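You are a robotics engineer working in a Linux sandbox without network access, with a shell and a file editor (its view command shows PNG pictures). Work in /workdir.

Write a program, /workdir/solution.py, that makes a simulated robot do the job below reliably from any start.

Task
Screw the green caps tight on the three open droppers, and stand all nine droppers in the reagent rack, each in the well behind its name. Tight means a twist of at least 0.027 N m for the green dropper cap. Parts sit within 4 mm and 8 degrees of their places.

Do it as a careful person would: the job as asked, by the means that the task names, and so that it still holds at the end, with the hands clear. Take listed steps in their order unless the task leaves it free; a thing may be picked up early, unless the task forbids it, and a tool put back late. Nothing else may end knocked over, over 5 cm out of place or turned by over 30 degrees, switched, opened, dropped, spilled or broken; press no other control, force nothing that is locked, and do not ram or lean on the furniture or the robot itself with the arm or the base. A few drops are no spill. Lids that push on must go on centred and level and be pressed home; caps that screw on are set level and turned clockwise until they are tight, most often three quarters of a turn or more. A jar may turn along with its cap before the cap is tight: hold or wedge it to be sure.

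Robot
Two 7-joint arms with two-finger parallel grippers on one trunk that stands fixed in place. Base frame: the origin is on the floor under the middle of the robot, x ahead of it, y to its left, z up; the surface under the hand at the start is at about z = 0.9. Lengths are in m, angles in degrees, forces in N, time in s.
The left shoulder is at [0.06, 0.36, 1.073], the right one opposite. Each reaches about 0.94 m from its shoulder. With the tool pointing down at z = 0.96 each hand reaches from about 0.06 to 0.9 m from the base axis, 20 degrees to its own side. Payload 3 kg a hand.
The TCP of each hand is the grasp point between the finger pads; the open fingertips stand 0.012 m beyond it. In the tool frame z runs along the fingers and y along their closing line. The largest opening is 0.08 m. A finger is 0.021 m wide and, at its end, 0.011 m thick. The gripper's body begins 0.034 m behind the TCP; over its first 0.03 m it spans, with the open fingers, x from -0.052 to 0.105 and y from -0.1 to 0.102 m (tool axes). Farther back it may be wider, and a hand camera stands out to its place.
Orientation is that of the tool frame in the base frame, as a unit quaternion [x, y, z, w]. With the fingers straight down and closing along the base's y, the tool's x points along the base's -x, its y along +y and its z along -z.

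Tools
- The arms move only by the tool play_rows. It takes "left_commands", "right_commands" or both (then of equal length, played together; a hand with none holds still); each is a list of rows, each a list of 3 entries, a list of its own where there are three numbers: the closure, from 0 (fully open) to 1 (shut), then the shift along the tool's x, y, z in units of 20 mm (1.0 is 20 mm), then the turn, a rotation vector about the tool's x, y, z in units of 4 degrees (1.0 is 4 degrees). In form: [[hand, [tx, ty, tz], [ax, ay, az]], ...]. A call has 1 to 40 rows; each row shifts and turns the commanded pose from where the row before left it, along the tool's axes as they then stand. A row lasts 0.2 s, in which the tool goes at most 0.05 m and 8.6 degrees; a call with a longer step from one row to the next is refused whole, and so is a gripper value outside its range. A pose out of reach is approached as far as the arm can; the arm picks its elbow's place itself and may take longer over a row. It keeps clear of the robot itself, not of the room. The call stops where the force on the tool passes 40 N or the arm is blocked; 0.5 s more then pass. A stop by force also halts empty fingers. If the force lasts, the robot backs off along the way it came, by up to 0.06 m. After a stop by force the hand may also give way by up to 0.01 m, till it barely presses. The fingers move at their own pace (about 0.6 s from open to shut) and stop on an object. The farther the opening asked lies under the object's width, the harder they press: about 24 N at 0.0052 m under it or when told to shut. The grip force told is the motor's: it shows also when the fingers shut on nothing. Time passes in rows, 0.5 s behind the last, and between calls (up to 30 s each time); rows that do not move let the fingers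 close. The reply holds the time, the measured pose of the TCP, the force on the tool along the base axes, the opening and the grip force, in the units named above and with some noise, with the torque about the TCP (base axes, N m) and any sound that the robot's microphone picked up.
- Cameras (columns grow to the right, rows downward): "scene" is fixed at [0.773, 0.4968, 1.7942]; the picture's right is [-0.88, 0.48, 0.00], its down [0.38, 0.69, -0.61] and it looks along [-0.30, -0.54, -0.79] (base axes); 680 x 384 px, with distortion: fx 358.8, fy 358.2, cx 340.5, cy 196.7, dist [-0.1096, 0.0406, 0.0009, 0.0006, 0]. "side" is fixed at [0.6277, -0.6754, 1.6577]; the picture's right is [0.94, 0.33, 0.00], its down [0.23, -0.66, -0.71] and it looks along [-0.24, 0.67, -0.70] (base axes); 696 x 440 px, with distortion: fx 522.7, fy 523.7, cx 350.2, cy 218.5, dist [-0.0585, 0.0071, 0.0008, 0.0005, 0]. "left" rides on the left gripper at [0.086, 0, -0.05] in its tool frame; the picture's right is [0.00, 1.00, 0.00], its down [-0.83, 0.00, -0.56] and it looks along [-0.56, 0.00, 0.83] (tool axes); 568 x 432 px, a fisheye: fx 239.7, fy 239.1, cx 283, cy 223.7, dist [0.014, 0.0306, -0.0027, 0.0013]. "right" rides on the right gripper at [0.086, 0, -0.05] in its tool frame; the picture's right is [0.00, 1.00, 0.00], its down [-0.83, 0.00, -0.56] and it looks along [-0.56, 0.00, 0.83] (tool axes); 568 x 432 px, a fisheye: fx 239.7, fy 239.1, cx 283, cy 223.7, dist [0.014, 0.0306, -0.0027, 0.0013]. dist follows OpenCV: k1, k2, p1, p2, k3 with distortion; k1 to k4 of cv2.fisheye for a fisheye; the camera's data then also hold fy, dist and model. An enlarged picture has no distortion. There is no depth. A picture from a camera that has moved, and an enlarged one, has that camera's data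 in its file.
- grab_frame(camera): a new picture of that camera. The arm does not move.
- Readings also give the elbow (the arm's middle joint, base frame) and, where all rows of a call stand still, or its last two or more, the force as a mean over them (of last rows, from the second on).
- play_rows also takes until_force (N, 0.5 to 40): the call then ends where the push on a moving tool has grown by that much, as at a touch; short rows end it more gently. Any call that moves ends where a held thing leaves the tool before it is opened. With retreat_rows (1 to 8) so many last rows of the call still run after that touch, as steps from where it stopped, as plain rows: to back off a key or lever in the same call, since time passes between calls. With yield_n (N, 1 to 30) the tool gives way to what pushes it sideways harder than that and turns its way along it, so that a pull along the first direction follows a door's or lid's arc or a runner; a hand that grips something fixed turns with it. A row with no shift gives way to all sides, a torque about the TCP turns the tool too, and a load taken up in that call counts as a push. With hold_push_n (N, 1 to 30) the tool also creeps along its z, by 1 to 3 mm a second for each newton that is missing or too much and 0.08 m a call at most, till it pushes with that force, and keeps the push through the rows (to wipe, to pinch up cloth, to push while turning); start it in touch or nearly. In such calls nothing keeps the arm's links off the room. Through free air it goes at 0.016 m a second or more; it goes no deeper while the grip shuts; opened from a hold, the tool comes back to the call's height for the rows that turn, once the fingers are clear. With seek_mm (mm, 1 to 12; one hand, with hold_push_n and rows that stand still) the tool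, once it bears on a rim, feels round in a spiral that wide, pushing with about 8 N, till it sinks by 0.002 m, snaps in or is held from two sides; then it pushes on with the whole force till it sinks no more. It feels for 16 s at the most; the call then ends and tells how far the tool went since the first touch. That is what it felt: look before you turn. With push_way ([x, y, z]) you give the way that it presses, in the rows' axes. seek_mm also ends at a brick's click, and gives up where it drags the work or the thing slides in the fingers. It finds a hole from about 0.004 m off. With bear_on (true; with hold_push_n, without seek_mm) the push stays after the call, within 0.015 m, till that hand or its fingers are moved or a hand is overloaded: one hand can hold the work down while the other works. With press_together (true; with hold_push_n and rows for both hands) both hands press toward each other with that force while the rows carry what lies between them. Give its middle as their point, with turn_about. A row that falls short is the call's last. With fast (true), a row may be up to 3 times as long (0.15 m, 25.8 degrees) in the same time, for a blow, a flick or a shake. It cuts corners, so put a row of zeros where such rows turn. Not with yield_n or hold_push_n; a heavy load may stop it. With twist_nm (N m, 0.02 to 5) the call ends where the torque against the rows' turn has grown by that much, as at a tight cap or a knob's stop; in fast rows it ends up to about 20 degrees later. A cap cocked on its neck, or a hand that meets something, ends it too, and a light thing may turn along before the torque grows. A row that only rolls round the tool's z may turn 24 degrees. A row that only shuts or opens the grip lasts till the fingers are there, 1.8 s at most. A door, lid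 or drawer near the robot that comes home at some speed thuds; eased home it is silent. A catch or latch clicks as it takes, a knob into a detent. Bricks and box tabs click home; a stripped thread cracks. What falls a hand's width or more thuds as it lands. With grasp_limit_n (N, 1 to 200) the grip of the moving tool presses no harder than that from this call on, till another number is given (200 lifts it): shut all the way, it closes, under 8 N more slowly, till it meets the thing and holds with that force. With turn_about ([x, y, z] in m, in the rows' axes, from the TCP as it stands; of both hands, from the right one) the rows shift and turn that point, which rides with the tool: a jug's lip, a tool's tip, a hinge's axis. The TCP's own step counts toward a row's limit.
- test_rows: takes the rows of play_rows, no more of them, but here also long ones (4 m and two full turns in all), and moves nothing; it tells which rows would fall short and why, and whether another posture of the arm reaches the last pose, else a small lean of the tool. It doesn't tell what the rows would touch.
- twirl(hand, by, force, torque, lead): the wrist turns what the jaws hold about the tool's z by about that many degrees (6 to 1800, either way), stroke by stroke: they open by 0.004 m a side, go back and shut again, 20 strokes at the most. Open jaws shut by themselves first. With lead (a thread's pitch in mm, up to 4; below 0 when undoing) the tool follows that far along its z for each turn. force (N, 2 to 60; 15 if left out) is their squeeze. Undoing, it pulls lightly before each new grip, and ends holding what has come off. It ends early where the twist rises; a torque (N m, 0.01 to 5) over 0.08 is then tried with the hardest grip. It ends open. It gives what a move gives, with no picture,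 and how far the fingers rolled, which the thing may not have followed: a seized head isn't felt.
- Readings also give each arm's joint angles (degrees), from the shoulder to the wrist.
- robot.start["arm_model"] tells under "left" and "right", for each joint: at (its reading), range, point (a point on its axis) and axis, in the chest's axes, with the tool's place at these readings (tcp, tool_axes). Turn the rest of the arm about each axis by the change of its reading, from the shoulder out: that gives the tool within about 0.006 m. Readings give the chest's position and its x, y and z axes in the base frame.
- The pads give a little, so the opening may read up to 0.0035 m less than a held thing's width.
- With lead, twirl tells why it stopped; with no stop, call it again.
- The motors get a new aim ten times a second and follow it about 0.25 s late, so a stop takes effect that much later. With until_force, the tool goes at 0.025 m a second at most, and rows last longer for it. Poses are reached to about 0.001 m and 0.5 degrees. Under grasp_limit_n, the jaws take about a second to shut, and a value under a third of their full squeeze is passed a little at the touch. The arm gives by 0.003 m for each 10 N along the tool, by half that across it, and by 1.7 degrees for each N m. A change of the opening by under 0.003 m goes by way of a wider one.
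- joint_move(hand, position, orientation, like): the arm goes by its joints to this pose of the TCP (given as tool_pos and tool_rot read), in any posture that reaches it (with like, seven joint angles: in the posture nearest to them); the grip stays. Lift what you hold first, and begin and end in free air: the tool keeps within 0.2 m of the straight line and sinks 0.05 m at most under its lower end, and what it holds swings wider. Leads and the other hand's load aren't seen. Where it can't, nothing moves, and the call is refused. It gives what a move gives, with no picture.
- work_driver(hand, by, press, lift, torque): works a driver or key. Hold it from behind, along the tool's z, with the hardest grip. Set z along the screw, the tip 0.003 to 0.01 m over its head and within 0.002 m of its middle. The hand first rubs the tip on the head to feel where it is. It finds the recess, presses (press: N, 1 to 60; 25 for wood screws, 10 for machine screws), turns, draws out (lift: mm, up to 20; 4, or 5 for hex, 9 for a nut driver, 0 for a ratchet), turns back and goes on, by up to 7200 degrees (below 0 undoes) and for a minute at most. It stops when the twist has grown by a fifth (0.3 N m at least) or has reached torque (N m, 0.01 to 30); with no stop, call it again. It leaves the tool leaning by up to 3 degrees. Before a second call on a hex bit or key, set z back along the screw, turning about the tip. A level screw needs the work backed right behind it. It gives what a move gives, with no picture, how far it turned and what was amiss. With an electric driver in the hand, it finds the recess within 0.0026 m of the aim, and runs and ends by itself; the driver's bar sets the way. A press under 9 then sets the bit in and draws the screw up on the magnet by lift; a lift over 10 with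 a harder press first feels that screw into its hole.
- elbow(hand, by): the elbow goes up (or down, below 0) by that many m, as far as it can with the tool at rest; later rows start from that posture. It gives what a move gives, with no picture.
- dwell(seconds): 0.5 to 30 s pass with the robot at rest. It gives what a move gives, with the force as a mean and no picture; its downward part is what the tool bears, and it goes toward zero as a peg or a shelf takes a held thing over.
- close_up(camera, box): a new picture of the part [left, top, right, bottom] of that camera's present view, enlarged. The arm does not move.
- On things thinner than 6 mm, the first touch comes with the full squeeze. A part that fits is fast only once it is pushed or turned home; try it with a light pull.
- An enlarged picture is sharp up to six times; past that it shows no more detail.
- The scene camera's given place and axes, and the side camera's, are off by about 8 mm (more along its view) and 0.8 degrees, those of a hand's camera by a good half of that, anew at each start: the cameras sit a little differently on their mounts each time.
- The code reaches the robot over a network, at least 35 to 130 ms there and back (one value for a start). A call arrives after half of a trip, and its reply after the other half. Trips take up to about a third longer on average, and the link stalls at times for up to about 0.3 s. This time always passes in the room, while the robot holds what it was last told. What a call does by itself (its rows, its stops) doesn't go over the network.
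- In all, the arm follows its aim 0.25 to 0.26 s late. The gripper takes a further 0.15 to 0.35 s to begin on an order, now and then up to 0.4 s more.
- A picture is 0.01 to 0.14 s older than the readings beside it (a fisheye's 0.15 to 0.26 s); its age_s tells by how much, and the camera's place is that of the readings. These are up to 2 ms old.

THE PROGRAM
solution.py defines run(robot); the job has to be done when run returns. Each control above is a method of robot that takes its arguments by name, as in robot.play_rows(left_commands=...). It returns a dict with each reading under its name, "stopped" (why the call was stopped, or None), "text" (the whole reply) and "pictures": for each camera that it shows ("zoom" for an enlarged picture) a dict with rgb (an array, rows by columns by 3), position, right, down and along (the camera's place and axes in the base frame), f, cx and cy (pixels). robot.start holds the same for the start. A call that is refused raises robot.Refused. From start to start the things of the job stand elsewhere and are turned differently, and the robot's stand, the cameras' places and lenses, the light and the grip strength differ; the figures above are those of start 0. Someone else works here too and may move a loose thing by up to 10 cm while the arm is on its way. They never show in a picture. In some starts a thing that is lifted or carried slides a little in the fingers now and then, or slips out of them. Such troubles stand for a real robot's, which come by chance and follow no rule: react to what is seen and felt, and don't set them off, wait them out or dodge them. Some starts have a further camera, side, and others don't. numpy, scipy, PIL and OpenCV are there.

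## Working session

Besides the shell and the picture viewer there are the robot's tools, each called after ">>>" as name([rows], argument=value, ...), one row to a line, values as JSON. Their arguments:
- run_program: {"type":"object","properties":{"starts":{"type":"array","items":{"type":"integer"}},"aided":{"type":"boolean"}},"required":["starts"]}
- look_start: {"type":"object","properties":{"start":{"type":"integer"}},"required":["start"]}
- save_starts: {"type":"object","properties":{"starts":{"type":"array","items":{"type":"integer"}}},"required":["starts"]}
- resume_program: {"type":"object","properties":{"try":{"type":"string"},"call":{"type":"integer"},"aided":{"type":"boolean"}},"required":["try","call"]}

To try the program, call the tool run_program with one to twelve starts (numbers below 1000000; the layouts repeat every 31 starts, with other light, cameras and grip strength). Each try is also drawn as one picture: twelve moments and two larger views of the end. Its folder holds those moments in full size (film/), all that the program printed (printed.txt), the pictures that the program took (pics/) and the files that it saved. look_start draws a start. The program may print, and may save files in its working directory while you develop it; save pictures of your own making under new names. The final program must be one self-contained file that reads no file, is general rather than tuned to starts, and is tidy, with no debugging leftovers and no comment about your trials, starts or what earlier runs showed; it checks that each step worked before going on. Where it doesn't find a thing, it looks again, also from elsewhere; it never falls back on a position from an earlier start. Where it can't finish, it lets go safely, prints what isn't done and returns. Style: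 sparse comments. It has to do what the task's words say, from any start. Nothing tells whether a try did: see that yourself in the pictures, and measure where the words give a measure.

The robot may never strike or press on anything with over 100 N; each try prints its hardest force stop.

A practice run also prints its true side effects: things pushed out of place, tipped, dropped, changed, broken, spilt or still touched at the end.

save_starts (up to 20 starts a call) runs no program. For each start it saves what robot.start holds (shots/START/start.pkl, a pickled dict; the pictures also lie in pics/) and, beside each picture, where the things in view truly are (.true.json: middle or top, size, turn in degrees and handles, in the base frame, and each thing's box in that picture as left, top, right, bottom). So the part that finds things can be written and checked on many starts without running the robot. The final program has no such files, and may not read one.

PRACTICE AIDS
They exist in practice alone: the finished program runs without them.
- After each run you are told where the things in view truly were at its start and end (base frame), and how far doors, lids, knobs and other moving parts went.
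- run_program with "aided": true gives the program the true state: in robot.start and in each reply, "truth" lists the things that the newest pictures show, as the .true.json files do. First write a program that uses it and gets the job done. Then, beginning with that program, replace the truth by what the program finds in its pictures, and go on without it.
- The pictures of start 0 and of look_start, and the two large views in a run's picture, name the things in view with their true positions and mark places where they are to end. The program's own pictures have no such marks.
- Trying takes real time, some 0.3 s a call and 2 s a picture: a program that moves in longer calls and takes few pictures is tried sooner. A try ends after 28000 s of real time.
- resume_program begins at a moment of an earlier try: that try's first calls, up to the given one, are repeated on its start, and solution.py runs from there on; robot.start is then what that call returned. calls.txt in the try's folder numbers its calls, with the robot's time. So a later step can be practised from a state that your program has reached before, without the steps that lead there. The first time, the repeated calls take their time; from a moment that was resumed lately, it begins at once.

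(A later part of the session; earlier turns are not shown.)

>>> run_program(starts=[101,102,103,104,105,106,107,108,109,110,111,112])

```text
start 101: the program ran to its end; ended at 941 s after 541 calls; force stops 0; side effects: none; picture: runs/028_start101/film.png
truly, at the start (base frame, m): thiosulfate dropper middle [0.64, 0.16, 0.941], turned -102.0 degrees; alkalinity dye dropper middle [0.654, 0.074, 0.941], turned 40.0 degrees; acid titrant dropper middle [0.648, 0.018, 0.941], turned 79.0 degrees; dpd buffer dropper middle [0.609, -0.127, 0.94], turned -114.0 degrees; dpd dye dropper middle [0.56, -0.283, 0.94], turned -106.0 degrees; phenol red dropper middle [0.569, -0.218, 0.94], turned -151.0 degrees; calcium buffer dropper middle [0.674, -0.117, 0.94], turned -122.0 degrees; calcium dye dropper middle [0.655, -0.235, 0.94], turned -104.0 degrees; edta titrant dropper middle [0.688, -0.332, 0.94], turned -126.0 degrees; green dropper cap middle [0.742, 0.198, 0.913], turned 147.0 degrees; green dropper cap middle [0.752, -0.062, 0.913], turned -101.0 degrees; green dropper cap middle [0.784, -0.11, 0.913], turned -123.0 degrees; red dropper cap middle [0.569, -0.218, 0.971], turned -151.0 degrees; yellow dropper cap middle [0.56, -0.283, 0.971], turned -106.0 degrees; blue dropper cap middle [0.655, -0.235, 0.971], turned -104.0 degrees; yellow dropper cap middle [0.609, -0.127, 0.971], turned -114.0 degrees
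truly, at the end (base frame, m): thiosulfate dropper middle [0.409, -0.247, 0.947], turned 107.0 degrees; alkalinity dye dropper middle [0.409, -0.302, 0.947], turned -95.0 degrees; acid titrant dropper middle [0.41, -0.36, 0.947], turned -43.0 degrees; dpd buffer dropper middle [0.41, -0.417, 0.947], turned -78.0 degrees; dpd dye dropper middle [0.41, -0.474, 0.947], turned -61.0 degrees; phenol red dropper middle [0.348, -0.275, 0.947], turned 112.0 degrees; calcium buffer dropper middle [0.347, -0.332, 0.947], turned -144.0 degrees; calcium dye dropper middle [0.347, -0.389, 0.947], turned -89.0 degrees; edta titrant dropper middle [0.347, -0.446, 0.947], turned -124.0 degrees; green dropper cap middle [0.409, -0.247, 0.979], turned 70.0 degrees; green dropper cap middle [0.41, -0.36, 0.979], turned -89.0 degrees; green dropper cap middle [0.409, -0.302, 0.979], turned -64.0 degrees; yellow dropper cap middle [0.41, -0.474, 0.978], turned -61.0 degrees; blue dropper cap middle [0.347, -0.446, 0.978], turned -124.0 degrees; yellow dropper cap middle [0.41, -0.417, 0.978], turned -78.0 degrees; blue dropper cap middle [0.347, -0.389, 0.978], turned -89.0 degrees
truly, parts that move: photometer lid turns from 0 (shut) to 88 (open) degrees: 0 at the start, 0 to 0 on the way, 0 at the end; zero button slides from 0 (shut) to 3 (open) mm: -0 at the start, -0 to -0 on the way, -0 at the end; top left test bench drawer slides from 0 (shut) to 655 (open) mm: 0 at the start, 0 to 0 on the way, 0 at the end; power button slides from 0 (shut) to 3 (open) mm: -0 at the start, -0 to -0 on the way, -0 at the end
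The three green caps are tight, and all nine droppers stand in their wells.

start 102: the program ran to its end; ended at 1383 s after 733 calls; force stops 0; side effects: none; picture: runs/028_start102/film.png
truly, at the start (base frame, m): thiosulfate dropper middle [0.708, 0.145, 0.941], turned 30.0 degrees; alkalinity dye dropper middle [0.782, 0.082, 0.94], turned 96.0 degrees; acid titrant dropper middle [0.682, -0.084, 0.94], turned -98.0 degrees; dpd buffer dropper middle [0.747, -0.22, 0.94], turned -12.0 degrees; dpd dye dropper middle [0.755, -0.366, 0.94], turned -95.0 degrees; phenol red dropper middle [0.631, -0.184, 0.94], turned -90.0 degrees; calcium buffer dropper middle [0.785, -0.108, 0.94], turned -52.0 degrees; calcium dye dropper middle [0.676, -0.143, 0.94], turned -64.0 degrees; edta titrant dropper middle [0.846, -0.327, 0.94], turned 180.0 degrees; green dropper cap middle [0.792, 0.132, 0.913], turned -63.0 degrees; green dropper cap middle [0.877, 0.025, 0.913], turned -92.0 degrees; green dropper cap middle [0.793, 0.004, 0.913], turned -113.0 degrees; red dropper cap middle [0.631, -0.184, 0.971], turned -90.0 degrees; blue dropper cap middle [0.677, -0.143, 0.971], turned -64.0 degrees; chlorine comparator middle [0.578, -0.146, 0.947], turned -96.0 degrees; yellow dropper cap middle [0.747, -0.22, 0.971], turned -12.0 degrees
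truly, at the end (base frame, m): thiosulfate dropper middle [0.459, -0.247, 0.947], turned -91.0 degrees; alkalinity dye dropper middle [0.459, -0.303, 0.947], turned -148.0 degrees; acid titrant dropper middle [0.46, -0.36, 0.947], turned -114.0 degrees; dpd buffer dropper middle [0.459, -0.417, 0.947], turned -131.0 degrees; dpd dye dropper middle [0.46, -0.474, 0.947], turned -72.0 degrees; phenol red dropper middle [0.398, -0.275, 0.947], turned -83.0 degrees; calcium buffer dropper middle [0.398, -0.332, 0.947], turned -44.0 degrees; calcium dye dropper middle [0.397, -0.389, 0.947], turned -94.0 degrees; edta titrant dropper middle [0.398, -0.446, 0.947], turned 179.0 degrees; green dropper cap middle [0.459, -0.247, 0.979], turned 135.0 degrees; green dropper cap middle [0.459, -0.303, 0.979], turned -105.0 degrees; green dropper cap middle [0.46, -0.36, 0.979], turned -14.0 degrees; blue dropper cap middle [0.398, -0.446, 0.978], turned 179.0 degrees; yellow dropper cap middle [0.46, -0.474, 0.978], turned -72.0 degrees; yellow dropper cap middle [0.459, -0.417, 0.978], turned -131.0 degrees; blue dropper cap middle [0.397, -0.389, 0.978], turned -94.0 degrees
truly, parts that move: zero button slides from 0 (shut) to 3 (open) mm: -0 at the start, -0 to -0 on the way, -0 at the end; photometer lid turns from 0 (shut) to 88 (open) degrees: 0 at the start, 0 to 0 on the way, 0 at the end; top left test bench drawer slides from 0 (shut) to 655 (open) mm: 0 at the start, 0 to 0 on the way, 0 at the end
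Looking again: the cap of the green capped dropper at (0.421, 0.210) is not tight.
Looking again: the cap of the green capped dropper at (0.424, 0.209) is not tight.
Looking again: the cap of the green capped dropper at (0.428, 0.208) is not tight.
Looking again: the cap of the green capped dropper at (0.431, 0.206) is not tight.
The three green caps are tight, and all nine droppers stand in their wells.

start 103: the program ran to its end; ended at 923 s after 480 calls; force stops 0; side effects: none; picture: runs/028_start103/film.png
truly, at the start (base frame, m): thiosulfate dropper middle [0.64, 0.36, 0.941], turned -102.0 degrees; alkalinity dye dropper middle [0.667, 0.28, 0.941], turned 74.0 degrees; acid titrant dropper middle [0.641, 0.109, 0.94], turned -65.0 degrees; dpd buffer dropper middle [0.557, -0.114, 0.94], turned -71.0 degrees; dpd dye dropper middle [0.628, -0.003, 0.94], turned -120.0 degrees; phenol red dropper middle [0.701, 0.053, 0.94], turned -87.0 degrees; calcium buffer dropper middle [0.759, 0.111, 0.94], turned -152.0 degrees; calcium dye dropper middle [0.626, -0.102, 0.94], turned -66.0 degrees; edta titrant dropper middle [0.739, -0.097, 0.94], turned -30.0 degrees; green dropper cap middle [0.8, 0.28, 0.913], turned 77.0 degrees; green dropper cap middle [0.796, 0.237, 0.913], turned -106.0 degrees; green dropper cap middle [0.81, 0.109, 0.913], turned -79.0 degrees; blue dropper cap middle [0.626, -0.102, 0.971], turned -66.0 degrees; photometer lid middle [0.751, -0.26, 0.991], turned to 0.0 degrees (shut 0.0, open 88.0); yellow dropper cap middle [0.557, -0.114, 0.971], turned -71.0 degrees; zero button middle [0.68, -0.302, 0.966], slid to -0.0 (shut 0.0, open 0.003)
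truly, at the end (base frame, m): thiosulfate dropper middle [0.411, -0.046, 0.947], turned -172.0 degrees; alkalinity dye dropper middle [0.409, -0.103, 0.947], turned -48.0 degrees; acid titrant dropper middle [0.41, -0.16, 0.947], turned -90.0 degrees; dpd buffer dropper middle [0.411, -0.216, 0.947], turned -49.0 degrees; dpd dye dropper middle [0.41, -0.275, 0.947], turned 173.0 degrees; phenol red dropper middle [0.348, -0.074, 0.947], turned -4.0 degrees; calcium buffer dropper middle [0.348, -0.132, 0.947], turned -130.0 degrees; calcium dye dropper middle [0.348, -0.189, 0.947], turned -43.0 degrees; edta titrant dropper middle [0.349, -0.245, 0.947], turned -7.0 degrees; green dropper cap middle [0.41, -0.16, 0.979], turned -2.0 degrees; green dropper cap middle [0.411, -0.046, 0.979], turned -50.0 degrees; green dropper cap middle [0.409, -0.103, 0.979], turned -105.0 degrees; spare paper towel middle [0.34, -0.63, 0.9]; pH comparator middle [0.572, 0.544, 0.947], turned -82.0 degrees; sample cup middle [0.53, 0.7, 0.939], turned -90.0 degrees; yellow dropper cap middle [0.41, -0.275, 0.978], turned 173.0 degrees
truly, parts that move: photometer lid turns from 0 (shut) to 88 (open) degrees: 0 at the start, 0 to 0 on the way, 0 at the end; zero button slides from 0 (shut) to 3 (open) mm: -0 at the start, -0 to -0 on the way, -0 at the end; read button slides from 0 (shut) to 3 (open) mm: -0 at the start, -0 to -0 on the way, -0 at the end; power button slides from 0 (shut) to 3 (open) mm: -0 at the start, -0 to -0 on the way, -0 at the end
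The three green caps are tight, and all nine droppers stand in their wells.

start 104: the program ran to its end; ended at 884 s after 473 calls; force stops 0; side effects: none; picture: runs/028_start104/film.png
truly, at the start (base frame, m): thiosulfate dropper middle [0.64, 0.26, 0.941], turned -102.0 degrees; alkalinity dye dropper middle [0.652, 0.18, 0.941], turned -70.0 degrees; acid titrant dropper middle [0.657, 0.116, 0.941], turned 28.0 degrees; dpd buffer dropper middle [0.615, -0.107, 0.94], turned -63.0 degrees; dpd dye dropper middle [0.598, -0.255, 0.94], turned -104.0 degrees; phenol red dropper middle [0.653, -0.014, 0.94], turned -94.0 degrees; calcium buffer dropper middle [0.763, -0.018, 0.94], turned -66.0 degrees; calcium dye dropper middle [0.763, -0.069, 0.94], turned -101.0 degrees; edta titrant dropper middle [0.753, -0.158, 0.94], turned -109.0 degrees; green dropper cap middle [0.72, 0.291, 0.913], turned 13.0 degrees; green dropper cap middle [0.76, 0.168, 0.913], turned -108.0 degrees; green dropper cap middle [0.792, 0.038, 0.913], turned -68.0 degrees; yellow dropper cap middle [0.598, -0.255, 0.971], turned -104.0 degrees; photometer vial middle [0.54, -0.27, 0.936], turned -90.0 degrees; yellow dropper cap middle [0.615, -0.107, 0.971], turned -63.0 degrees; photometer vial middle [0.53, -0.34, 0.936], turned -90.0 degrees
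truly, at the end (base frame, m): thiosulfate dropper middle [0.41, -0.146, 0.947], turned -148.0 degrees; alkalinity dye dropper middle [0.41, -0.203, 0.947], turned -55.0 degrees; acid titrant dropper middle [0.41, -0.26, 0.947], turned -92.0 degrees; dpd buffer dropper middle [0.409, -0.318, 0.947], turned -123.0 degrees; dpd dye dropper middle [0.409, -0.374, 0.947], turned -89.0 degrees; phenol red dropper middle [0.348, -0.175, 0.947], turned -72.0 degrees; calcium buffer dropper middle [0.348, -0.232, 0.947], turned 2.0 degrees; calcium dye dropper middle [0.348, -0.289, 0.947], turned -94.0 degrees; edta titrant dropper middle [0.348, -0.346, 0.947], turned -102.0 degrees; green dropper cap middle [0.41, -0.146, 0.979], turned 49.0 degrees; green dropper cap middle [0.41, -0.203, 0.979], turned -102.0 degrees; green dropper cap middle [0.41, -0.26, 0.979], turned -86.0 degrees; yellow dropper cap middle [0.409, -0.374, 0.978], turned -89.0 degrees; blue dropper cap middle [0.348, -0.346, 0.978], turned -102.0 degrees; sample cup middle [0.53, 0.6, 0.939], turned -90.0 degrees; yellow dropper cap middle [0.409, -0.318, 0.978], turned -123.0 degrees
truly, parts that move: zero button slides from 0 (shut) to 3 (open) mm: -0 at the start, -0 to -0 on the way, -0 at the end; power button slides from 0 (shut) to 3 (open) mm: -0 at the start, -0 to -0 on the way, -0 at the end; photometer lid turns from 0 (shut) to 88 (open) degrees: 0 at the start, 0 to 0 on the way, 0 at the end; read button slides from 0 (shut) to 3 (open) mm: -0 at the start, -0 to -0 on the way, -0 at the end
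The three green caps are tight, and all nine droppers stand in their wells.

start 105: the program ran to its end; ended at 935 s after 525 calls; force stops 0; side effects: none; picture: runs/028_start105/film.png
truly, at the start (base frame, m): thiosulfate dropper middle [0.64, 0.36, 0.941], turned -102.0 degrees; alkalinity dye dropper middle [0.652, 0.28, 0.941], turned -70.0 degrees; acid titrant dropper middle [0.69, 0.111, 0.94], turned -78.0 degrees; dpd buffer dropper middle [0.634, 0.017, 0.94], turned -95.0 degrees; dpd dye dropper middle [0.657, -0.171, 0.94], turned -109.0 degrees; phenol red dropper middle [0.604, 0.093, 0.94], turned 29.0 degrees; calcium buffer dropper middle [0.654, 0.063, 0.94], turned -102.0 degrees; calcium dye dropper middle [0.642, -0.065, 0.94], turned -50.0 degrees; edta titrant dropper middle [0.742, 0.014, 0.94], turned -177.0 degrees; green dropper cap middle [0.789, 0.323, 0.913], turned -95.0 degrees; green dropper cap middle [0.748, 0.222, 0.913], turned -97.0 degrees; green dropper cap middle [0.779, 0.095, 0.913], turned -123.0 degrees; yellow dropper cap middle [0.657, -0.171, 0.971], turned -109.0 degrees; blue dropper cap middle [0.642, -0.065, 0.971], turned -50.0 degrees; photometer vial middle [0.54, -0.17, 0.936], turned -90.0 degrees; yellow dropper cap middle [0.634, 0.017, 0.971], turned -95.0 degrees
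truly, at the end (base frame, m): thiosulfate dropper middle [0.409, -0.047, 0.947], turned -171.0 degrees; alkalinity dye dropper middle [0.409, -0.103, 0.947], turned -56.0 degrees; acid titrant dropper middle [0.411, -0.161, 0.947], turned -97.0 degrees; dpd buffer dropper middle [0.41, -0.217, 0.947], turned -80.0 degrees; dpd dye dropper middle [0.41, -0.273, 0.947], turned 115.0 degrees; phenol red dropper middle [0.349, -0.075, 0.947], turned 13.0 degrees; calcium buffer dropper middle [0.348, -0.131, 0.947], turned 11.0 degrees; calcium dye dropper middle [0.347, -0.189, 0.947], turned -87.0 degrees; edta titrant dropper middle [0.347, -0.246, 0.947], turned -79.0 degrees; green dropper cap middle [0.409, -0.103, 0.979], turned 4.0 degrees; green dropper cap middle [0.409, -0.047, 0.979], turned -54.0 degrees; green dropper cap middle [0.411, -0.161, 0.979], turned -27.0 degrees; spare paper towel middle [0.34, -0.63, 0.9]; pH comparator middle [0.572, 0.544, 0.947], turned -82.0 degrees; sample cup middle [0.53, 0.7, 0.939], turned -90.0 degrees; yellow dropper cap middle [0.41, -0.273, 0.978], turned 115.0 degrees
truly, parts that move: read button slides from 0 (shut) to 3 (open) mm: -0 at the start, -0 to -0 on the way, -0 at the end; power button slides from 0 (shut) to 3 (open) mm: -0 at the start, -0 to -0 on the way, -0 at the end; zero button slides from 0 (shut) to 3 (open) mm: -0 at the start, -0 to -0 on the way, -0 at the end; photometer lid turns from 0 (shut) to 88 (open) degrees: 0 at the start, 0 to 0 on the way, 0 at the end
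The three green caps are tight, and all nine droppers stand in their wells.

start 106: the program ran to its end; ended at 1816 s after 933 calls; force stops 0; side effects: none; picture: runs/028_start106/film.png
truly, at the start (base frame, m): thiosulfate dropper middle [0.786, 0.178, 0.94], turned -86.0 degrees; alkalinity dye dropper middle [0.701, 0.23, 0.941], turned -82.0 degrees; acid titrant dropper middle [0.691, 0.132, 0.941], turned 133.0 degrees; dpd buffer dropper middle [0.677, 0.034, 0.94], turned -49.0 degrees; dpd dye dropper middle [0.686, -0.133, 0.94], turned -51.0 degrees; phenol red dropper middle [0.618, -0.073, 0.94], turned -76.0 degrees; calcium buffer dropper middle [0.766, 0.008, 0.94], turned -83.0 degrees; calcium dye dropper middle [0.772, -0.041, 0.94], turned 53.0 degrees; edta titrant dropper middle [0.802, -0.181, 0.94], turned 171.0 degrees; green dropper cap middle [0.854, 0.268, 0.913], turned -66.0 degrees; green dropper cap middle [0.839, 0.174, 0.913], turned 108.0 degrees; green dropper cap middle [0.831, 0.102, 0.913], turned -80.0 degrees; yellow dropper cap middle [0.686, -0.133, 0.971], turned -51.0 degrees; red dropper cap middle [0.618, -0.073, 0.971], turned -76.0 degrees; photometer vial middle [0.59, -0.22, 0.936], turned -90.0 degrees; blue dropper cap middle [0.802, -0.181, 0.971], turned 171.0 degrees
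truly, at the end (base frame, m): thiosulfate dropper middle [0.459, -0.097, 0.947], turned -64.0 degrees; alkalinity dye dropper middle [0.46, -0.153, 0.947], turned -87.0 degrees; acid titrant dropper middle [0.459, -0.21, 0.947], turned 112.0 degrees; dpd buffer dropper middle [0.46, -0.267, 0.947], turned -50.0 degrees; dpd dye dropper middle [0.459, -0.325, 0.947], turned -149.0 degrees; phenol red dropper middle [0.397, -0.125, 0.947], turned -166.0 degrees; calcium buffer dropper middle [0.399, -0.182, 0.947], turned -8.0 degrees; calcium dye dropper middle [0.398, -0.239, 0.947], turned -7.0 degrees; edta titrant dropper middle [0.398, -0.295, 0.947], turned 164.0 degrees; green dropper cap middle [0.459, -0.21, 0.979], turned -84.0 degrees; green dropper cap middle [0.46, -0.153, 0.979], turned 132.0 degrees; green dropper cap middle [0.459, -0.097, 0.979], turned 103.0 degrees; spare paper towel middle [0.39, -0.68, 0.9]; yellow dropper cap middle [0.459, -0.325, 0.978], turned -149.0 degrees; blue dropper cap middle [0.398, -0.295, 0.978], turned 164.0 degrees; sample cup middle [0.58, 0.65, 0.939], turned -90.0 degrees
truly, parts that move: power button slides from 0 (shut) to 3 (open) mm: -0 at the start, -0 to -0 on the way, -0 at the end; zero button slides from 0 (shut) to 3 (open) mm: -0 at the start, -0 to -0 on the way, -0 at the end; read button slides from 0 (shut) to 3 (open) mm: -0 at the start, -0 to -0 on the way, -0 at the end; photometer lid turns from 0 (shut) to 88 (open) degrees: 0 at the start, 0 to 0 on the way, 0 at the end
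Looking again: a move was stopped: stopped in row 7 (left hand): the held thing left the tool; the commanded pose is now the measured one.
Looking again: a green cap or its dropper is not to be seen or got at.
Looking again: a green cap or its dropper is not to be seen or got at.
Looking again: a green cap or its dropper is not to be seen or got at.
Looking again: no hand gets at the green cap at (0.901, 0.172).
Looking again: the left hand does not reach its place.
Looking again: the right hand was stopped on its way down.
Looking again: the left hand was stopped on its way down.
The three green caps are tight, and all nine droppers stand in their wells.

start 107: the program ran to its end; ended at 3004 s after 1585 calls; force stops 0; side effects: none; picture: runs/028_start107/film.png
truly, at the start (base frame, m): thiosulfate dropper middle [0.568, 0.447, 0.94], turned -93.0 degrees; alkalinity dye dropper middle [0.702, 0.28, 0.941], turned -70.0 degrees; acid titrant dropper middle [0.69, 0.2, 0.941], turned -85.0 degrees; dpd buffer dropper middle [0.754, -0.003, 0.94], turned -110.0 degrees; dpd dye dropper middle [0.655, -0.071, 0.94], turned -92.0 degrees; phenol red dropper middle [0.699, 0.081, 0.94], turned -78.0 degrees; calcium buffer dropper middle [0.766, 0.057, 0.94], turned -82.0 degrees; calcium dye dropper middle [0.704, 0.018, 0.94], turned -78.0 degrees; edta titrant dropper middle [0.674, -0.147, 0.94], turned -83.0 degrees; green dropper cap middle [0.861, 0.33, 0.913], turned -169.0 degrees; green dropper cap middle [0.801, 0.256, 0.913], turned -69.0 degrees; green dropper cap middle [0.76, 0.101, 0.913], turned 87.0 degrees; blue dropper cap middle [0.674, -0.147, 0.971], turned -83.0 degrees; yellow dropper cap middle [0.655,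 -0.071, 0.971], turned -92.0 degrees; photometer vial middle [0.59, -0.17, 0.936], turned -90.0 degrees; photometer vial middle [0.58, -0.24, 0.936], turned -90.0 degrees
truly, at the end (base frame, m): thiosulfate dropper middle [0.459, -0.047, 0.947], turned -86.0 degrees; alkalinity dye dropper middle [0.418, 0.059, 0.94], turned -78.0 degrees; acid titrant dropper middle [0.461, -0.16, 0.947], turned -86.0 degrees; dpd buffer dropper middle [0.459, -0.217, 0.947], turned -64.0 degrees; dpd dye dropper middle [0.46, -0.273, 0.947], turned -93.0 degrees; phenol red dropper middle [0.397, -0.075, 0.947], turned -116.0 degrees; calcium buffer dropper middle [0.397, -0.131, 0.947], turned -89.0 degrees; calcium dye dropper middle [0.397, -0.189, 0.947], turned -41.0 degrees; edta titrant dropper middle [0.398, -0.245, 0.947], turned -61.0 degrees; green dropper cap middle [0.461, -0.16, 0.979], turned 179.0 degrees; green dropper cap middle [0.459, -0.047, 0.979], turned 138.0 degrees; green dropper cap middle [0.524, 0.192, 0.911], turned 97.0 degrees; spare paper towel middle [0.39, -0.63, 0.9]; pH comparator middle [0.622, 0.544, 0.947], turned -82.0 degrees; yellow dropper cap middle [0.46, -0.273, 0.978], turned -93.0 degrees; sample cup middle [0.58, 0.7, 0.939], turned -90.0 degrees
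truly, parts that move: read button slides from 0 (shut) to 3 (open) mm: -0 at the start, -0 to -0 on the way, -0 at the end; power button slides from 0 (shut) to 3 (open) mm: -0 at the start, -0 to -0 on the way, -0 at the end; photometer lid turns from 0 (shut) to 88 (open) degrees: 0 at the start, 0 to 0 on the way, 0 at the end; zero button slides from 0 (shut) to 3 (open) mm: -0 at the start, -0 to -0 on the way, -0 at the end
Looking again: a move was stopped: stopped in row 1 (left hand): the held thing left the tool; the commanded pose is now the measured one.
Looking again: the left hand was stopped on its way down.
Looking again: the right hand was stopped on its way down.
Looking again: no further dropper is to be seen or got at.
Looking again: no further dropper is to be seen or got at.
Looking again: no further dropper is to be seen or got at.
Looking again: no further dropper is to be seen or got at.
Looking again: no further dropper is to be seen or got at.
Looking again: no further dropper is to be seen or got at.
Looking again: no further dropper is to be seen or got at.
Looking again: no further dropper is to be seen or got at.
Looking again: no further dropper is to be seen or got at.
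Looking again: no further dropper is to be seen or got at.
Not done: 1 of the three green caps not screwed tight.
Not in the rack: ALKALINITY DYE

start 108: the program ran to its end; ended at 828 s after 443 calls; force stops 0; side effects: none; picture: runs/028_start108/film.png
truly, at the start (base frame, m): thiosulfate dropper middle [0.541, 0.288, 0.94], turned -94.0 degrees; alkalinity dye dropper middle [0.652, 0.13, 0.941], turned -70.0 degrees; acid titrant dropper middle [0.655, 0.07, 0.941], turned 137.0 degrees; dpd buffer dropper middle [0.53, -0.217, 0.94], turned -52.0 degrees; dpd dye dropper middle [0.653, -0.181, 0.94], turned 154.0 degrees; phenol red dropper middle [0.639, -0.067, 0.94], turned 32.0 degrees; calcium buffer dropper middle [0.692, -0.106, 0.94], turned 52.0 degrees; calcium dye dropper middle [0.69, -0.254, 0.94], turned 133.0 degrees; edta titrant dropper middle [0.721, -0.182, 0.94], turned -93.0 degrees; green dropper cap middle [0.773, 0.165, 0.913], turned -112.0 degrees; green dropper cap middle [0.753, 0.08, 0.913], turned -112.0 degrees; green dropper cap middle [0.712, -0.056, 0.913], turned -56.0 degrees; yellow dropper cap middle [0.53, -0.217, 0.971], turned -52.0 degrees; photometer vial middle [0.54, -0.32, 0.936], turned -90.0 degrees; blue dropper cap middle [0.69, -0.254, 0.971], turned 133.0 degrees; photometer vial middle [0.53, -0.39, 0.936], turned -90.0 degrees
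truly, at the end (base frame, m): thiosulfate dropper middle [0.41, -0.196, 0.947], turned -162.0 degrees; alkalinity dye dropper middle [0.409, -0.253, 0.947], turned -93.0 degrees; acid titrant dropper middle [0.409, -0.31, 0.947], turned -52.0 degrees; dpd buffer dropper middle [0.41, -0.367, 0.947], turned -60.0 degrees; dpd dye dropper middle [0.409, -0.424, 0.947], turned -153.0 degrees; phenol red dropper middle [0.347, -0.225, 0.947], turned 17.0 degrees; calcium buffer dropper middle [0.347, -0.281, 0.947], turned -128.0 degrees; calcium dye dropper middle [0.347, -0.338, 0.947], turned -9.0 degrees; edta titrant dropper middle [0.348, -0.395, 0.947], turned -109.0 degrees; green dropper cap middle [0.41, -0.196, 0.979], turned -106.0 degrees; green dropper cap middle [0.409, -0.253, 0.979], turned -63.0 degrees; green dropper cap middle [0.409, -0.31, 0.979], turned 129.0 degrees; yellow dropper cap middle [0.409, -0.424, 0.978], turned -153.0 degrees; blue dropper cap middle [0.348, -0.395, 0.978], turned -109.0 degrees; yellow dropper cap middle [0.41, -0.367, 0.978], turned -60.0 degrees; blue dropper cap middle [0.347, -0.338, 0.978], turned -9.0 degrees
truly, parts that move: photometer lid turns from 0 (shut) to 88 (open) degrees: 0 at the start, 0 to 0 on the way, 0 at the end; zero button slides from 0 (shut) to 3 (open) mm: -0 at the start, -0 to -0 on the way, -0 at the end; power button slides from 0 (shut) to 3 (open) mm: -0 at the start, -0 to -0 on the way, -0 at the end
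The three green caps are tight, and all nine droppers stand in their wells.

start 109: the program ran to its end; ended at 983 s after 518 calls; force stops 0; side effects: none; picture: runs/028_start109/film.png
truly, at the start (base frame, m): thiosulfate dropper middle [0.69, 0.26, 0.941], turned -102.0 degrees; alkalinity dye dropper middle [0.776, 0.185, 0.94], turned -76.0 degrees; acid titrant dropper middle [0.69, 0.1, 0.941], turned -85.0 degrees; dpd buffer dropper middle [0.627, -0.148, 0.94], turned -85.0 degrees; dpd dye dropper middle [0.729, -0.13, 0.94], turned -86.0 degrees; phenol red dropper middle [0.706, -0.002, 0.94], turned 47.0 degrees; calcium buffer dropper middle [0.763, 0.014, 0.94], turned -67.0 degrees; calcium dye dropper middle [0.84, -0.227, 0.94], turned -116.0 degrees; edta titrant dropper middle [0.702, -0.083, 0.94], turned -119.0 degrees; green dropper cap middle [0.87, 0.201, 0.913], turned -143.0 degrees; green dropper cap middle [0.881, 0.13, 0.913], turned -61.0 degrees; green dropper cap middle [0.819, 0.137, 0.913], turned -50.0 degrees; yellow dropper cap middle [0.627, -0.148, 0.971], turned -85.0 degrees; yellow dropper cap middle [0.729, -0.13, 0.971], turned -86.0 degrees; blue dropper cap middle [0.702, -0.083, 0.971], turned -119.0 degrees; photometer vial middle [0.59, -0.27, 0.936], turned -90.0 degrees
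truly, at the end (base frame, m): thiosulfate dropper middle [0.459, -0.145, 0.947], turned -74.0 degrees; alkalinity dye dropper middle [0.459, -0.203, 0.947], turned -100.0 degrees; acid titrant dropper middle [0.459, -0.258, 0.947], turned -136.0 degrees; dpd buffer dropper middle [0.458, -0.317, 0.947], turned -116.0 degrees; dpd dye dropper middle [0.459, -0.373, 0.947], turned -122.0 degrees; phenol red dropper middle [0.396, -0.173, 0.947], turned 17.0 degrees; calcium buffer dropper middle [0.397, -0.23, 0.947], turned -44.0 degrees; calcium dye dropper middle [0.396, -0.287, 0.947], turned -77.0 degrees; edta titrant dropper middle [0.397, -0.345, 0.947], turned -89.0 degrees; green dropper cap middle [0.459, -0.258, 0.979], turned -167.0 degrees; green dropper cap middle [0.459, -0.145, 0.979], turned 11.0 degrees; green dropper cap middle [0.459, -0.203, 0.979], turned 8.0 degrees; yellow dropper cap middle [0.459, -0.373, 0.978], turned -122.0 degrees; blue dropper cap middle [0.397, -0.345, 0.978], turned -89.0 degrees; yellow dropper cap middle [0.458, -0.317, 0.978], turned -116.0 degrees; sample cup middle [0.58, 0.6, 0.939], turned -90.0 degrees
truly, parts that move: zero button slides from 0 (shut) to 3 (open) mm: -0 at the start, -0 to -0 on the way, -0 at the end; power button slides from 0 (shut) to 3 (open) mm: -0 at the start, -0 to -0 on the way, -0 at the end; photometer lid turns from 0 (shut) to 88 (open) degrees: 0 at the start, 0 to 0 on the way, 0 at the end
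The three green caps are tight, and all nine droppers stand in their wells.

start 110: the program ran to its end; ended at 1505 s after 763 calls; force stops 0; side effects: none; picture: runs/028_start110/film.png
truly, at the start (base frame, m): thiosulfate dropper middle [0.64, 0.21, 0.941], turned -102.0 degrees; alkalinity dye dropper middle [0.652, 0.13, 0.941], turned -70.0 degrees; acid titrant dropper middle [0.623, 0.033, 0.941], turned -23.0 degrees; dpd buffer dropper middle [0.527, -0.239, 0.94], turned -101.0 degrees; dpd dye dropper middle [0.59, -0.162, 0.94], turned -113.0 degrees; phenol red dropper middle [0.664, -0.053, 0.94], turned -99.0 degrees; calcium buffer dropper middle [0.684, -0.153, 0.94], turned -90.0 degrees; calcium dye dropper middle [0.621, -0.214, 0.94], turned -71.0 degrees; edta titrant dropper middle [0.74, -0.115, 0.94], turned -73.0 degrees; green dropper cap middle [0.785, 0.211, 0.913], turned -96.0 degrees; green dropper cap middle [0.732, 0.14, 0.913], turned -70.0 degrees; green dropper cap middle [0.817, 0.083, 0.913], turned 140.0 degrees; yellow dropper cap middle [0.527, -0.239, 0.971], turned -101.0 degrees; blue dropper cap middle [0.621, -0.214, 0.971], turned -71.0 degrees; yellow dropper cap middle [0.59, -0.162, 0.971], turned -113.0 degrees; photometer vial middle [0.54, -0.32, 0.936], turned -90.0 degrees
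truly, at the end (base frame, m): thiosulfate dropper middle [0.41, -0.196, 0.947], turned 152.0 degrees; alkalinity dye dropper middle [0.41, -0.253, 0.947], turned -95.0 degrees; acid titrant dropper middle [0.41, -0.311, 0.947], turned -122.0 degrees; dpd buffer dropper middle [0.409, -0.366, 0.947], turned -116.0 degrees; dpd dye dropper middle [0.41, -0.424, 0.947], turned -135.0 degrees; phenol red dropper middle [0.348, -0.225, 0.947], turned -120.0 degrees; calcium buffer dropper middle [0.348, -0.281, 0.947], turned -143.0 degrees; calcium dye dropper middle [0.347, -0.338, 0.947], turned -86.0 degrees; edta titrant dropper middle [0.348, -0.394, 0.947], turned -81.0 degrees; green dropper cap middle [0.41, -0.311, 0.979], turned -145.0 degrees; green dropper cap middle [0.41, -0.196, 0.979], turned 39.0 degrees; green dropper cap middle [0.41, -0.253, 0.979], turned 77.0 degrees; yellow dropper cap middle [0.41, -0.424, 0.978], turned -135.0 degrees; blue dropper cap middle [0.348, -0.394, 0.978], turned -81.0 degrees; yellow dropper cap middle [0.409, -0.366, 0.978], turned -116.0 degrees; blue dropper cap middle [0.347, -0.338, 0.978], turned -86.0 degrees
truly, parts that move: photometer lid turns from 0 (shut) to 88 (open) degrees: 0 at the start, 0 to 0 on the way, 0 at the end; zero button slides from 0 (shut) to 3 (open) mm: -0 at the start, -0 to -0 on the way, -0 at the end; power button slides from 0 (shut) to 3 (open) mm: -0 at the start, -0 to -0 on the way, -0 at the end
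Looking again: a move was stopped: stopped in row 6 (left hand): the held thing left the tool; the commanded pose is now the measured one.
Looking again: the green cap at (0.414, -0.001) is no longer there.
The three green caps are tight, and all nine droppers stand in their wells.

start 111: the program ran to its end; ended at 914 s after 489 calls; force stops 0; side effects: none; picture: runs/028_start111/film.png
truly, at the start (base frame, m): thiosulfate dropper middle [0.629, 0.169, 0.941], turned -151.0 degrees; alkalinity dye dropper middle [0.652, 0.08, 0.941], turned -70.0 degrees; acid titrant dropper middle [0.643, -0.003, 0.941], turned -81.0 degrees; dpd buffer dropper middle [0.696, -0.263, 0.94], turned -94.0 degrees; dpd dye dropper middle [0.569, -0.304, 0.94], turned -90.0 degrees; phenol red dropper middle [0.673, -0.094, 0.94], turned -62.0 degrees; calcium buffer dropper middle [0.663, -0.16, 0.94], turned -119.0 degrees; calcium dye dropper middle [0.615, -0.089, 0.94], turned -103.0 degrees; edta titrant dropper middle [0.743, -0.358, 0.94], turned -99.0 degrees; green dropper cap middle [0.821, 0.061, 0.913], turned -176.0 degrees; green dropper cap middle [0.73, -0.021, 0.913], turned -69.0 degrees; green dropper cap middle [0.826, -0.048, 0.913], turned -99.0 degrees; yellow dropper cap middle [0.569, -0.304, 0.971], turned -90.0 degrees; photometer vial middle [0.54, -0.37, 0.936], turned -90.0 degrees; photometer vial middle [0.53, -0.44, 0.936], turned -90.0 degrees; chlorine standard bottle cap middle [0.9, 0.15, 1.068], turned -82.0 degrees
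truly, at the end (base frame, m): thiosulfate dropper middle [0.409, -0.246, 0.947], turned -114.0 degrees; alkalinity dye dropper middle [0.409, -0.303, 0.947], turned -108.0 degrees; acid titrant dropper middle [0.409, -0.36, 0.947], turned -97.0 degrees; dpd buffer dropper middle [0.409, -0.417, 0.947], turned -86.0 degrees; dpd dye dropper middle [0.41, -0.474, 0.947], turned -98.0 degrees; phenol red dropper middle [0.347, -0.274, 0.947], turned -85.0 degrees; calcium buffer dropper middle [0.347, -0.332, 0.947], turned -112.0 degrees; calcium dye dropper middle [0.348, -0.388, 0.947], turned -87.0 degrees; edta titrant dropper middle [0.348, -0.447, 0.947], turned -76.0 degrees; green dropper cap middle [0.409, -0.36, 0.979], turned -149.0 degrees; green dropper cap middle [0.409, -0.246, 0.979], turned 168.0 degrees; green dropper cap middle [0.409, -0.303, 0.979], turned -48.0 degrees; yellow dropper cap middle [0.41, -0.474, 0.978], turned -98.0 degrees; blue dropper cap middle [0.348, -0.447, 0.978], turned -76.0 degrees; yellow dropper cap middle [0.409, -0.417, 0.978], turned -86.0 degrees; blue dropper cap middle [0.348, -0.388, 0.978], turned -87.0 degrees
truly, parts that move: photometer lid turns from 0 (shut) to 88 (open) degrees: 0 at the start, 0 to 0 on the way, 0 at the end; zero button slides from 0 (shut) to 3 (open) mm: -0 at the start, -0 to -0 on the way, -0 at the end; power button slides from 0 (shut) to 3 (open) mm: -0 at the start, -0 to -0 on the way, -0 at the end
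The three green caps are tight, and all nine droppers stand in their wells.

start 112: the program ran to its end; ended at 2543 s after 1277 calls; force stops 0; side effects: none; picture: runs/028_start112/film.png
truly, at the start (base frame, m): thiosulfate dropper middle [0.693, 0.3, 0.941], turned -179.0 degrees; alkalinity dye dropper middle [0.702, 0.23, 0.941], turned -70.0 degrees; acid titrant dropper middle [0.69, 0.15, 0.941], turned -85.0 degrees; dpd buffer dropper middle [0.699, -0.143, 0.94], turned -110.0 degrees; dpd dye dropper middle [0.647, -0.072, 0.94], turned -146.0 degrees; phenol red dropper middle [0.702, 0.066, 0.94], turned 149.0 degrees; calcium buffer dropper middle [0.733, 0.001, 0.94], turned -123.0 degrees; calcium dye dropper middle [0.755, -0.069, 0.94], turned -86.0 degrees; edta titrant dropper middle [0.768, -0.154, 0.94], turned -93.0 degrees; green dropper cap middle [0.866, 0.228, 0.913], turned -88.0 degrees; green dropper cap middle [0.79, 0.209, 0.913], turned -114.0 degrees; green dropper cap middle [0.83, 0.017, 0.913], turned 47.0 degrees; photometer vial middle [0.59, -0.22, 0.936], turned -90.0 degrees; reagent rack middle [0.418, -0.21, 0.915], turned -90.0 degrees; photometer vial middle [0.58, -0.29, 0.936], turned -90.0 degrees; paper towel middle [0.645, 0.23, 0.9]
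truly, at the end (base frame, m): thiosulfate dropper middle [0.693, 0.3, 0.941], turned -179.0 degrees; alkalinity dye dropper middle [0.702, 0.23, 0.941], turned -70.0 degrees; acid titrant dropper middle [0.46, 0.139, 0.94], turned -92.0 degrees; dpd buffer dropper middle [0.46, -0.267, 0.947], turned -79.0 degrees; dpd dye dropper middle [0.459, -0.323, 0.947], turned -94.0 degrees; phenol red dropper middle [0.398, -0.126, 0.947], turned 81.0 degrees; calcium buffer dropper middle [0.398, -0.183, 0.947], turned -40.0 degrees; calcium dye dropper middle [0.397, -0.239, 0.947], turned -123.0 degrees; edta titrant dropper middle [0.397, -0.295, 0.947], turned -10.0 degrees; green dropper cap middle [0.866, 0.228, 0.913], turned -88.0 degrees; green dropper cap middle [0.455, 0.112, 0.911], turned -1.0 degrees; green dropper cap middle [0.83, 0.017, 0.913], turned 47.0 degrees; spare paper towel middle [0.39, -0.68, 0.9]; yellow dropper cap middle [0.459, -0.323, 0.978], turned -94.0 degrees; blue dropper cap middle [0.397, -0.295, 0.978], turned -10.0 degrees; sample cup middle [0.58, 0.65, 0.939], turned -90.0 degrees
truly, parts that move: power button slides from 0 (shut) to 3 (open) mm: -0 at the start, -0 to -0 on the way, -0 at the end; zero button slides from 0 (shut) to 3 (open) mm: -0 at the start, -0 to -0 on the way, -0 at the end; photometer lid turns from 0 (shut) to 88 (open) degrees: 0 at the start, 0 to 0 on the way, 0 at the end; read button slides from 0 (shut) to 3 (open) mm: -0 at the start, -0 to -0 on the way, -0 at the end
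Looking again: a move was stopped: stopped in row 8 (left hand): the held thing left the tool; the commanded pose is now the measured one.
Looking again: the left hand was stopped on its way down.
Looking again: the green cap at (0.470, 0.031) is no longer there.
Looking again: no further dropper is to be seen or got at.
Looking again: no further dropper is to be seen or got at.
Looking again: no further dropper is to be seen or got at.
Looking again: no further dropper is to be seen or got at.
Looking again: no further dropper is to be seen or got at.
Looking again: no further dropper is to be seen or got at.
Looking again: no further dropper is to be seen or got at.
Looking again: no further dropper is to be seen or got at.
Looking again: no further dropper is to be seen or got at.
Looking again: no further dropper is to be seen or got at.
Not done: 3 of the three green caps not screwed tight.
Not in the rack: THIOSULFATE, ALKALINITY DYE, ACID TITRANT
```

```bash
cd /workdir; ls runs/028_start107 runs/028_start107/film; ls runs/028_start107/pics | wc -l; du -sh runs/028_start107; for s in 107 112; do echo $s; awk '{print $4}' runs/028_start$s/calls.txt | sort | uniq -c; done; ls runs/028_start107/pics | head -60 | tr '\n' ' '; cat runs/028_start107/pics/$(ls runs/028_start107/pics | grep json | sed -n 30p); sed -n 40,80p dev/lib.py
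```

```text
runs/028_start107:
calls.txt
film
film.png
pics
printed.txt
solution.py

runs/028_start107/film:
00_0s.png
01_85s.png
02_147s.png
03_232s.png
04_371s.png
05_610s.png
06_1043s.png
07_1282s.png
08_1607s.png
09_2043s.png
10_2515s.png
11_3004s.png
1156
203M	runs/028_start107
107
     98 close_up
      1 dwell
    476 grab_frame
     57 joint_move
    951 play_rows
      2 test_rows
112
     67 close_up
      1 dwell
    474 grab_frame
     46 joint_move
    685 play_rows
      4 test_rows
000_left.json 000_left.png 000_right.json 000_right.png 000_scene.json 000_scene.png 000_side.json 000_side.png 002_left.json 002_left.png 003_right.json 003_right.png 006_left.json 006_left.png 007_right.json 007_right.png 009_left.json 009_left.png 010_right.json 010_right.png 013_left.json 013_left.png 014_right.json 014_right.png 016_left.json 016_left.png 017_right.json 017_right.png 020_left.json 020_left.png 021_right.json 021_right.png 023_left.json 023_left.png 024_right.json 024_right.png 027_left.json 027_left.png 028_right.json 028_right.png 030_left.json 030_left.png 031_right.json 031_right.png 041_zoom.json 041_zoom.png 054_zoom.json 054_zoom.png 066_zoom.json 066_zoom.png 075_zoom.json 075_zoom.png 078_zoom.json 078_zoom.png 080_zoom.json 080_zoom.png 1003_zoom.json 1003_zoom.png 1012_left.json 1012_left.png {"position": [0.3297, 0.0962, 1.2222], "right": [-0.0424, 0.9991, -0.0014], "down": [0.8282, 0.0359, 0.5593], "along": [0.5589, 0.0226, -0.829], "f": 239.7, "cx": 283.0, "cy": 223.7, "fy": 239.1, "dist": [0.014, 0.0306, -0.0027, 0.0013], "model": "fisheye", "age_s": 0.184}        class R: pass
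        s.robot = R(); s.robot.start = start; s.reading = start
        s.arms = [S.Arm(s, h) for h in S.HANDS]
def callpics(d):
    """call number -> picture file"""
    calls = [l.split() for l in open(d + '/calls.txt') if l[0].isdigit()]
    nums = [int(c[0]) for c in calls if c[-1] in ('close_up', 'grab_frame')]
    fs = sorted((f for f in glob.glob(d + '/pics/*.png') if int(os.path.basename(f).split('_')[0]) > 0), key=lambda f: int(os.path.basename(f).split('_')[0]))
    assert len(nums) == len(fs), (len(nums), len(fs))
    return dict(zip(nums, fs))
def runsurveys(S, d):
    """the surveys of a run: list of (views, truth things by the end of that survey)"""
    P = callpics(d); M = pickle.load(open(d + '/mount.pkl', 'rb'))
    T = json.load(open(d + '/truth.json')) if os.path.exists(d + '/truth.json') else []
    out = []
    for l in open(d + '/log.txt'):
        if 'survey begins' in l:
            c0 = int(l.split()[0].split('/')[1])
            cs = [c for c in sorted(P) if c > c0][:18]
            if len(cs) < 18 or any('zoom' in P[c] for c in cs): continue
            V = [S.View(pic(P[c]), M[h]) for h in S.HANDS for c in cs if P[c].endswith(f'_{h}.png')]
            things = {}
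            for c, t, th in T:
                if c0 < c <= cs[-1]:
                    for q in th:
                        if not any(q['name'] == o['name'] and np.linalg.norm(np.subtract(q['centre'], o['centre'])) < 0.003 for o in things.values()): things[len(things)] = q
            out.append((V, list(things.values())))
    return out
```

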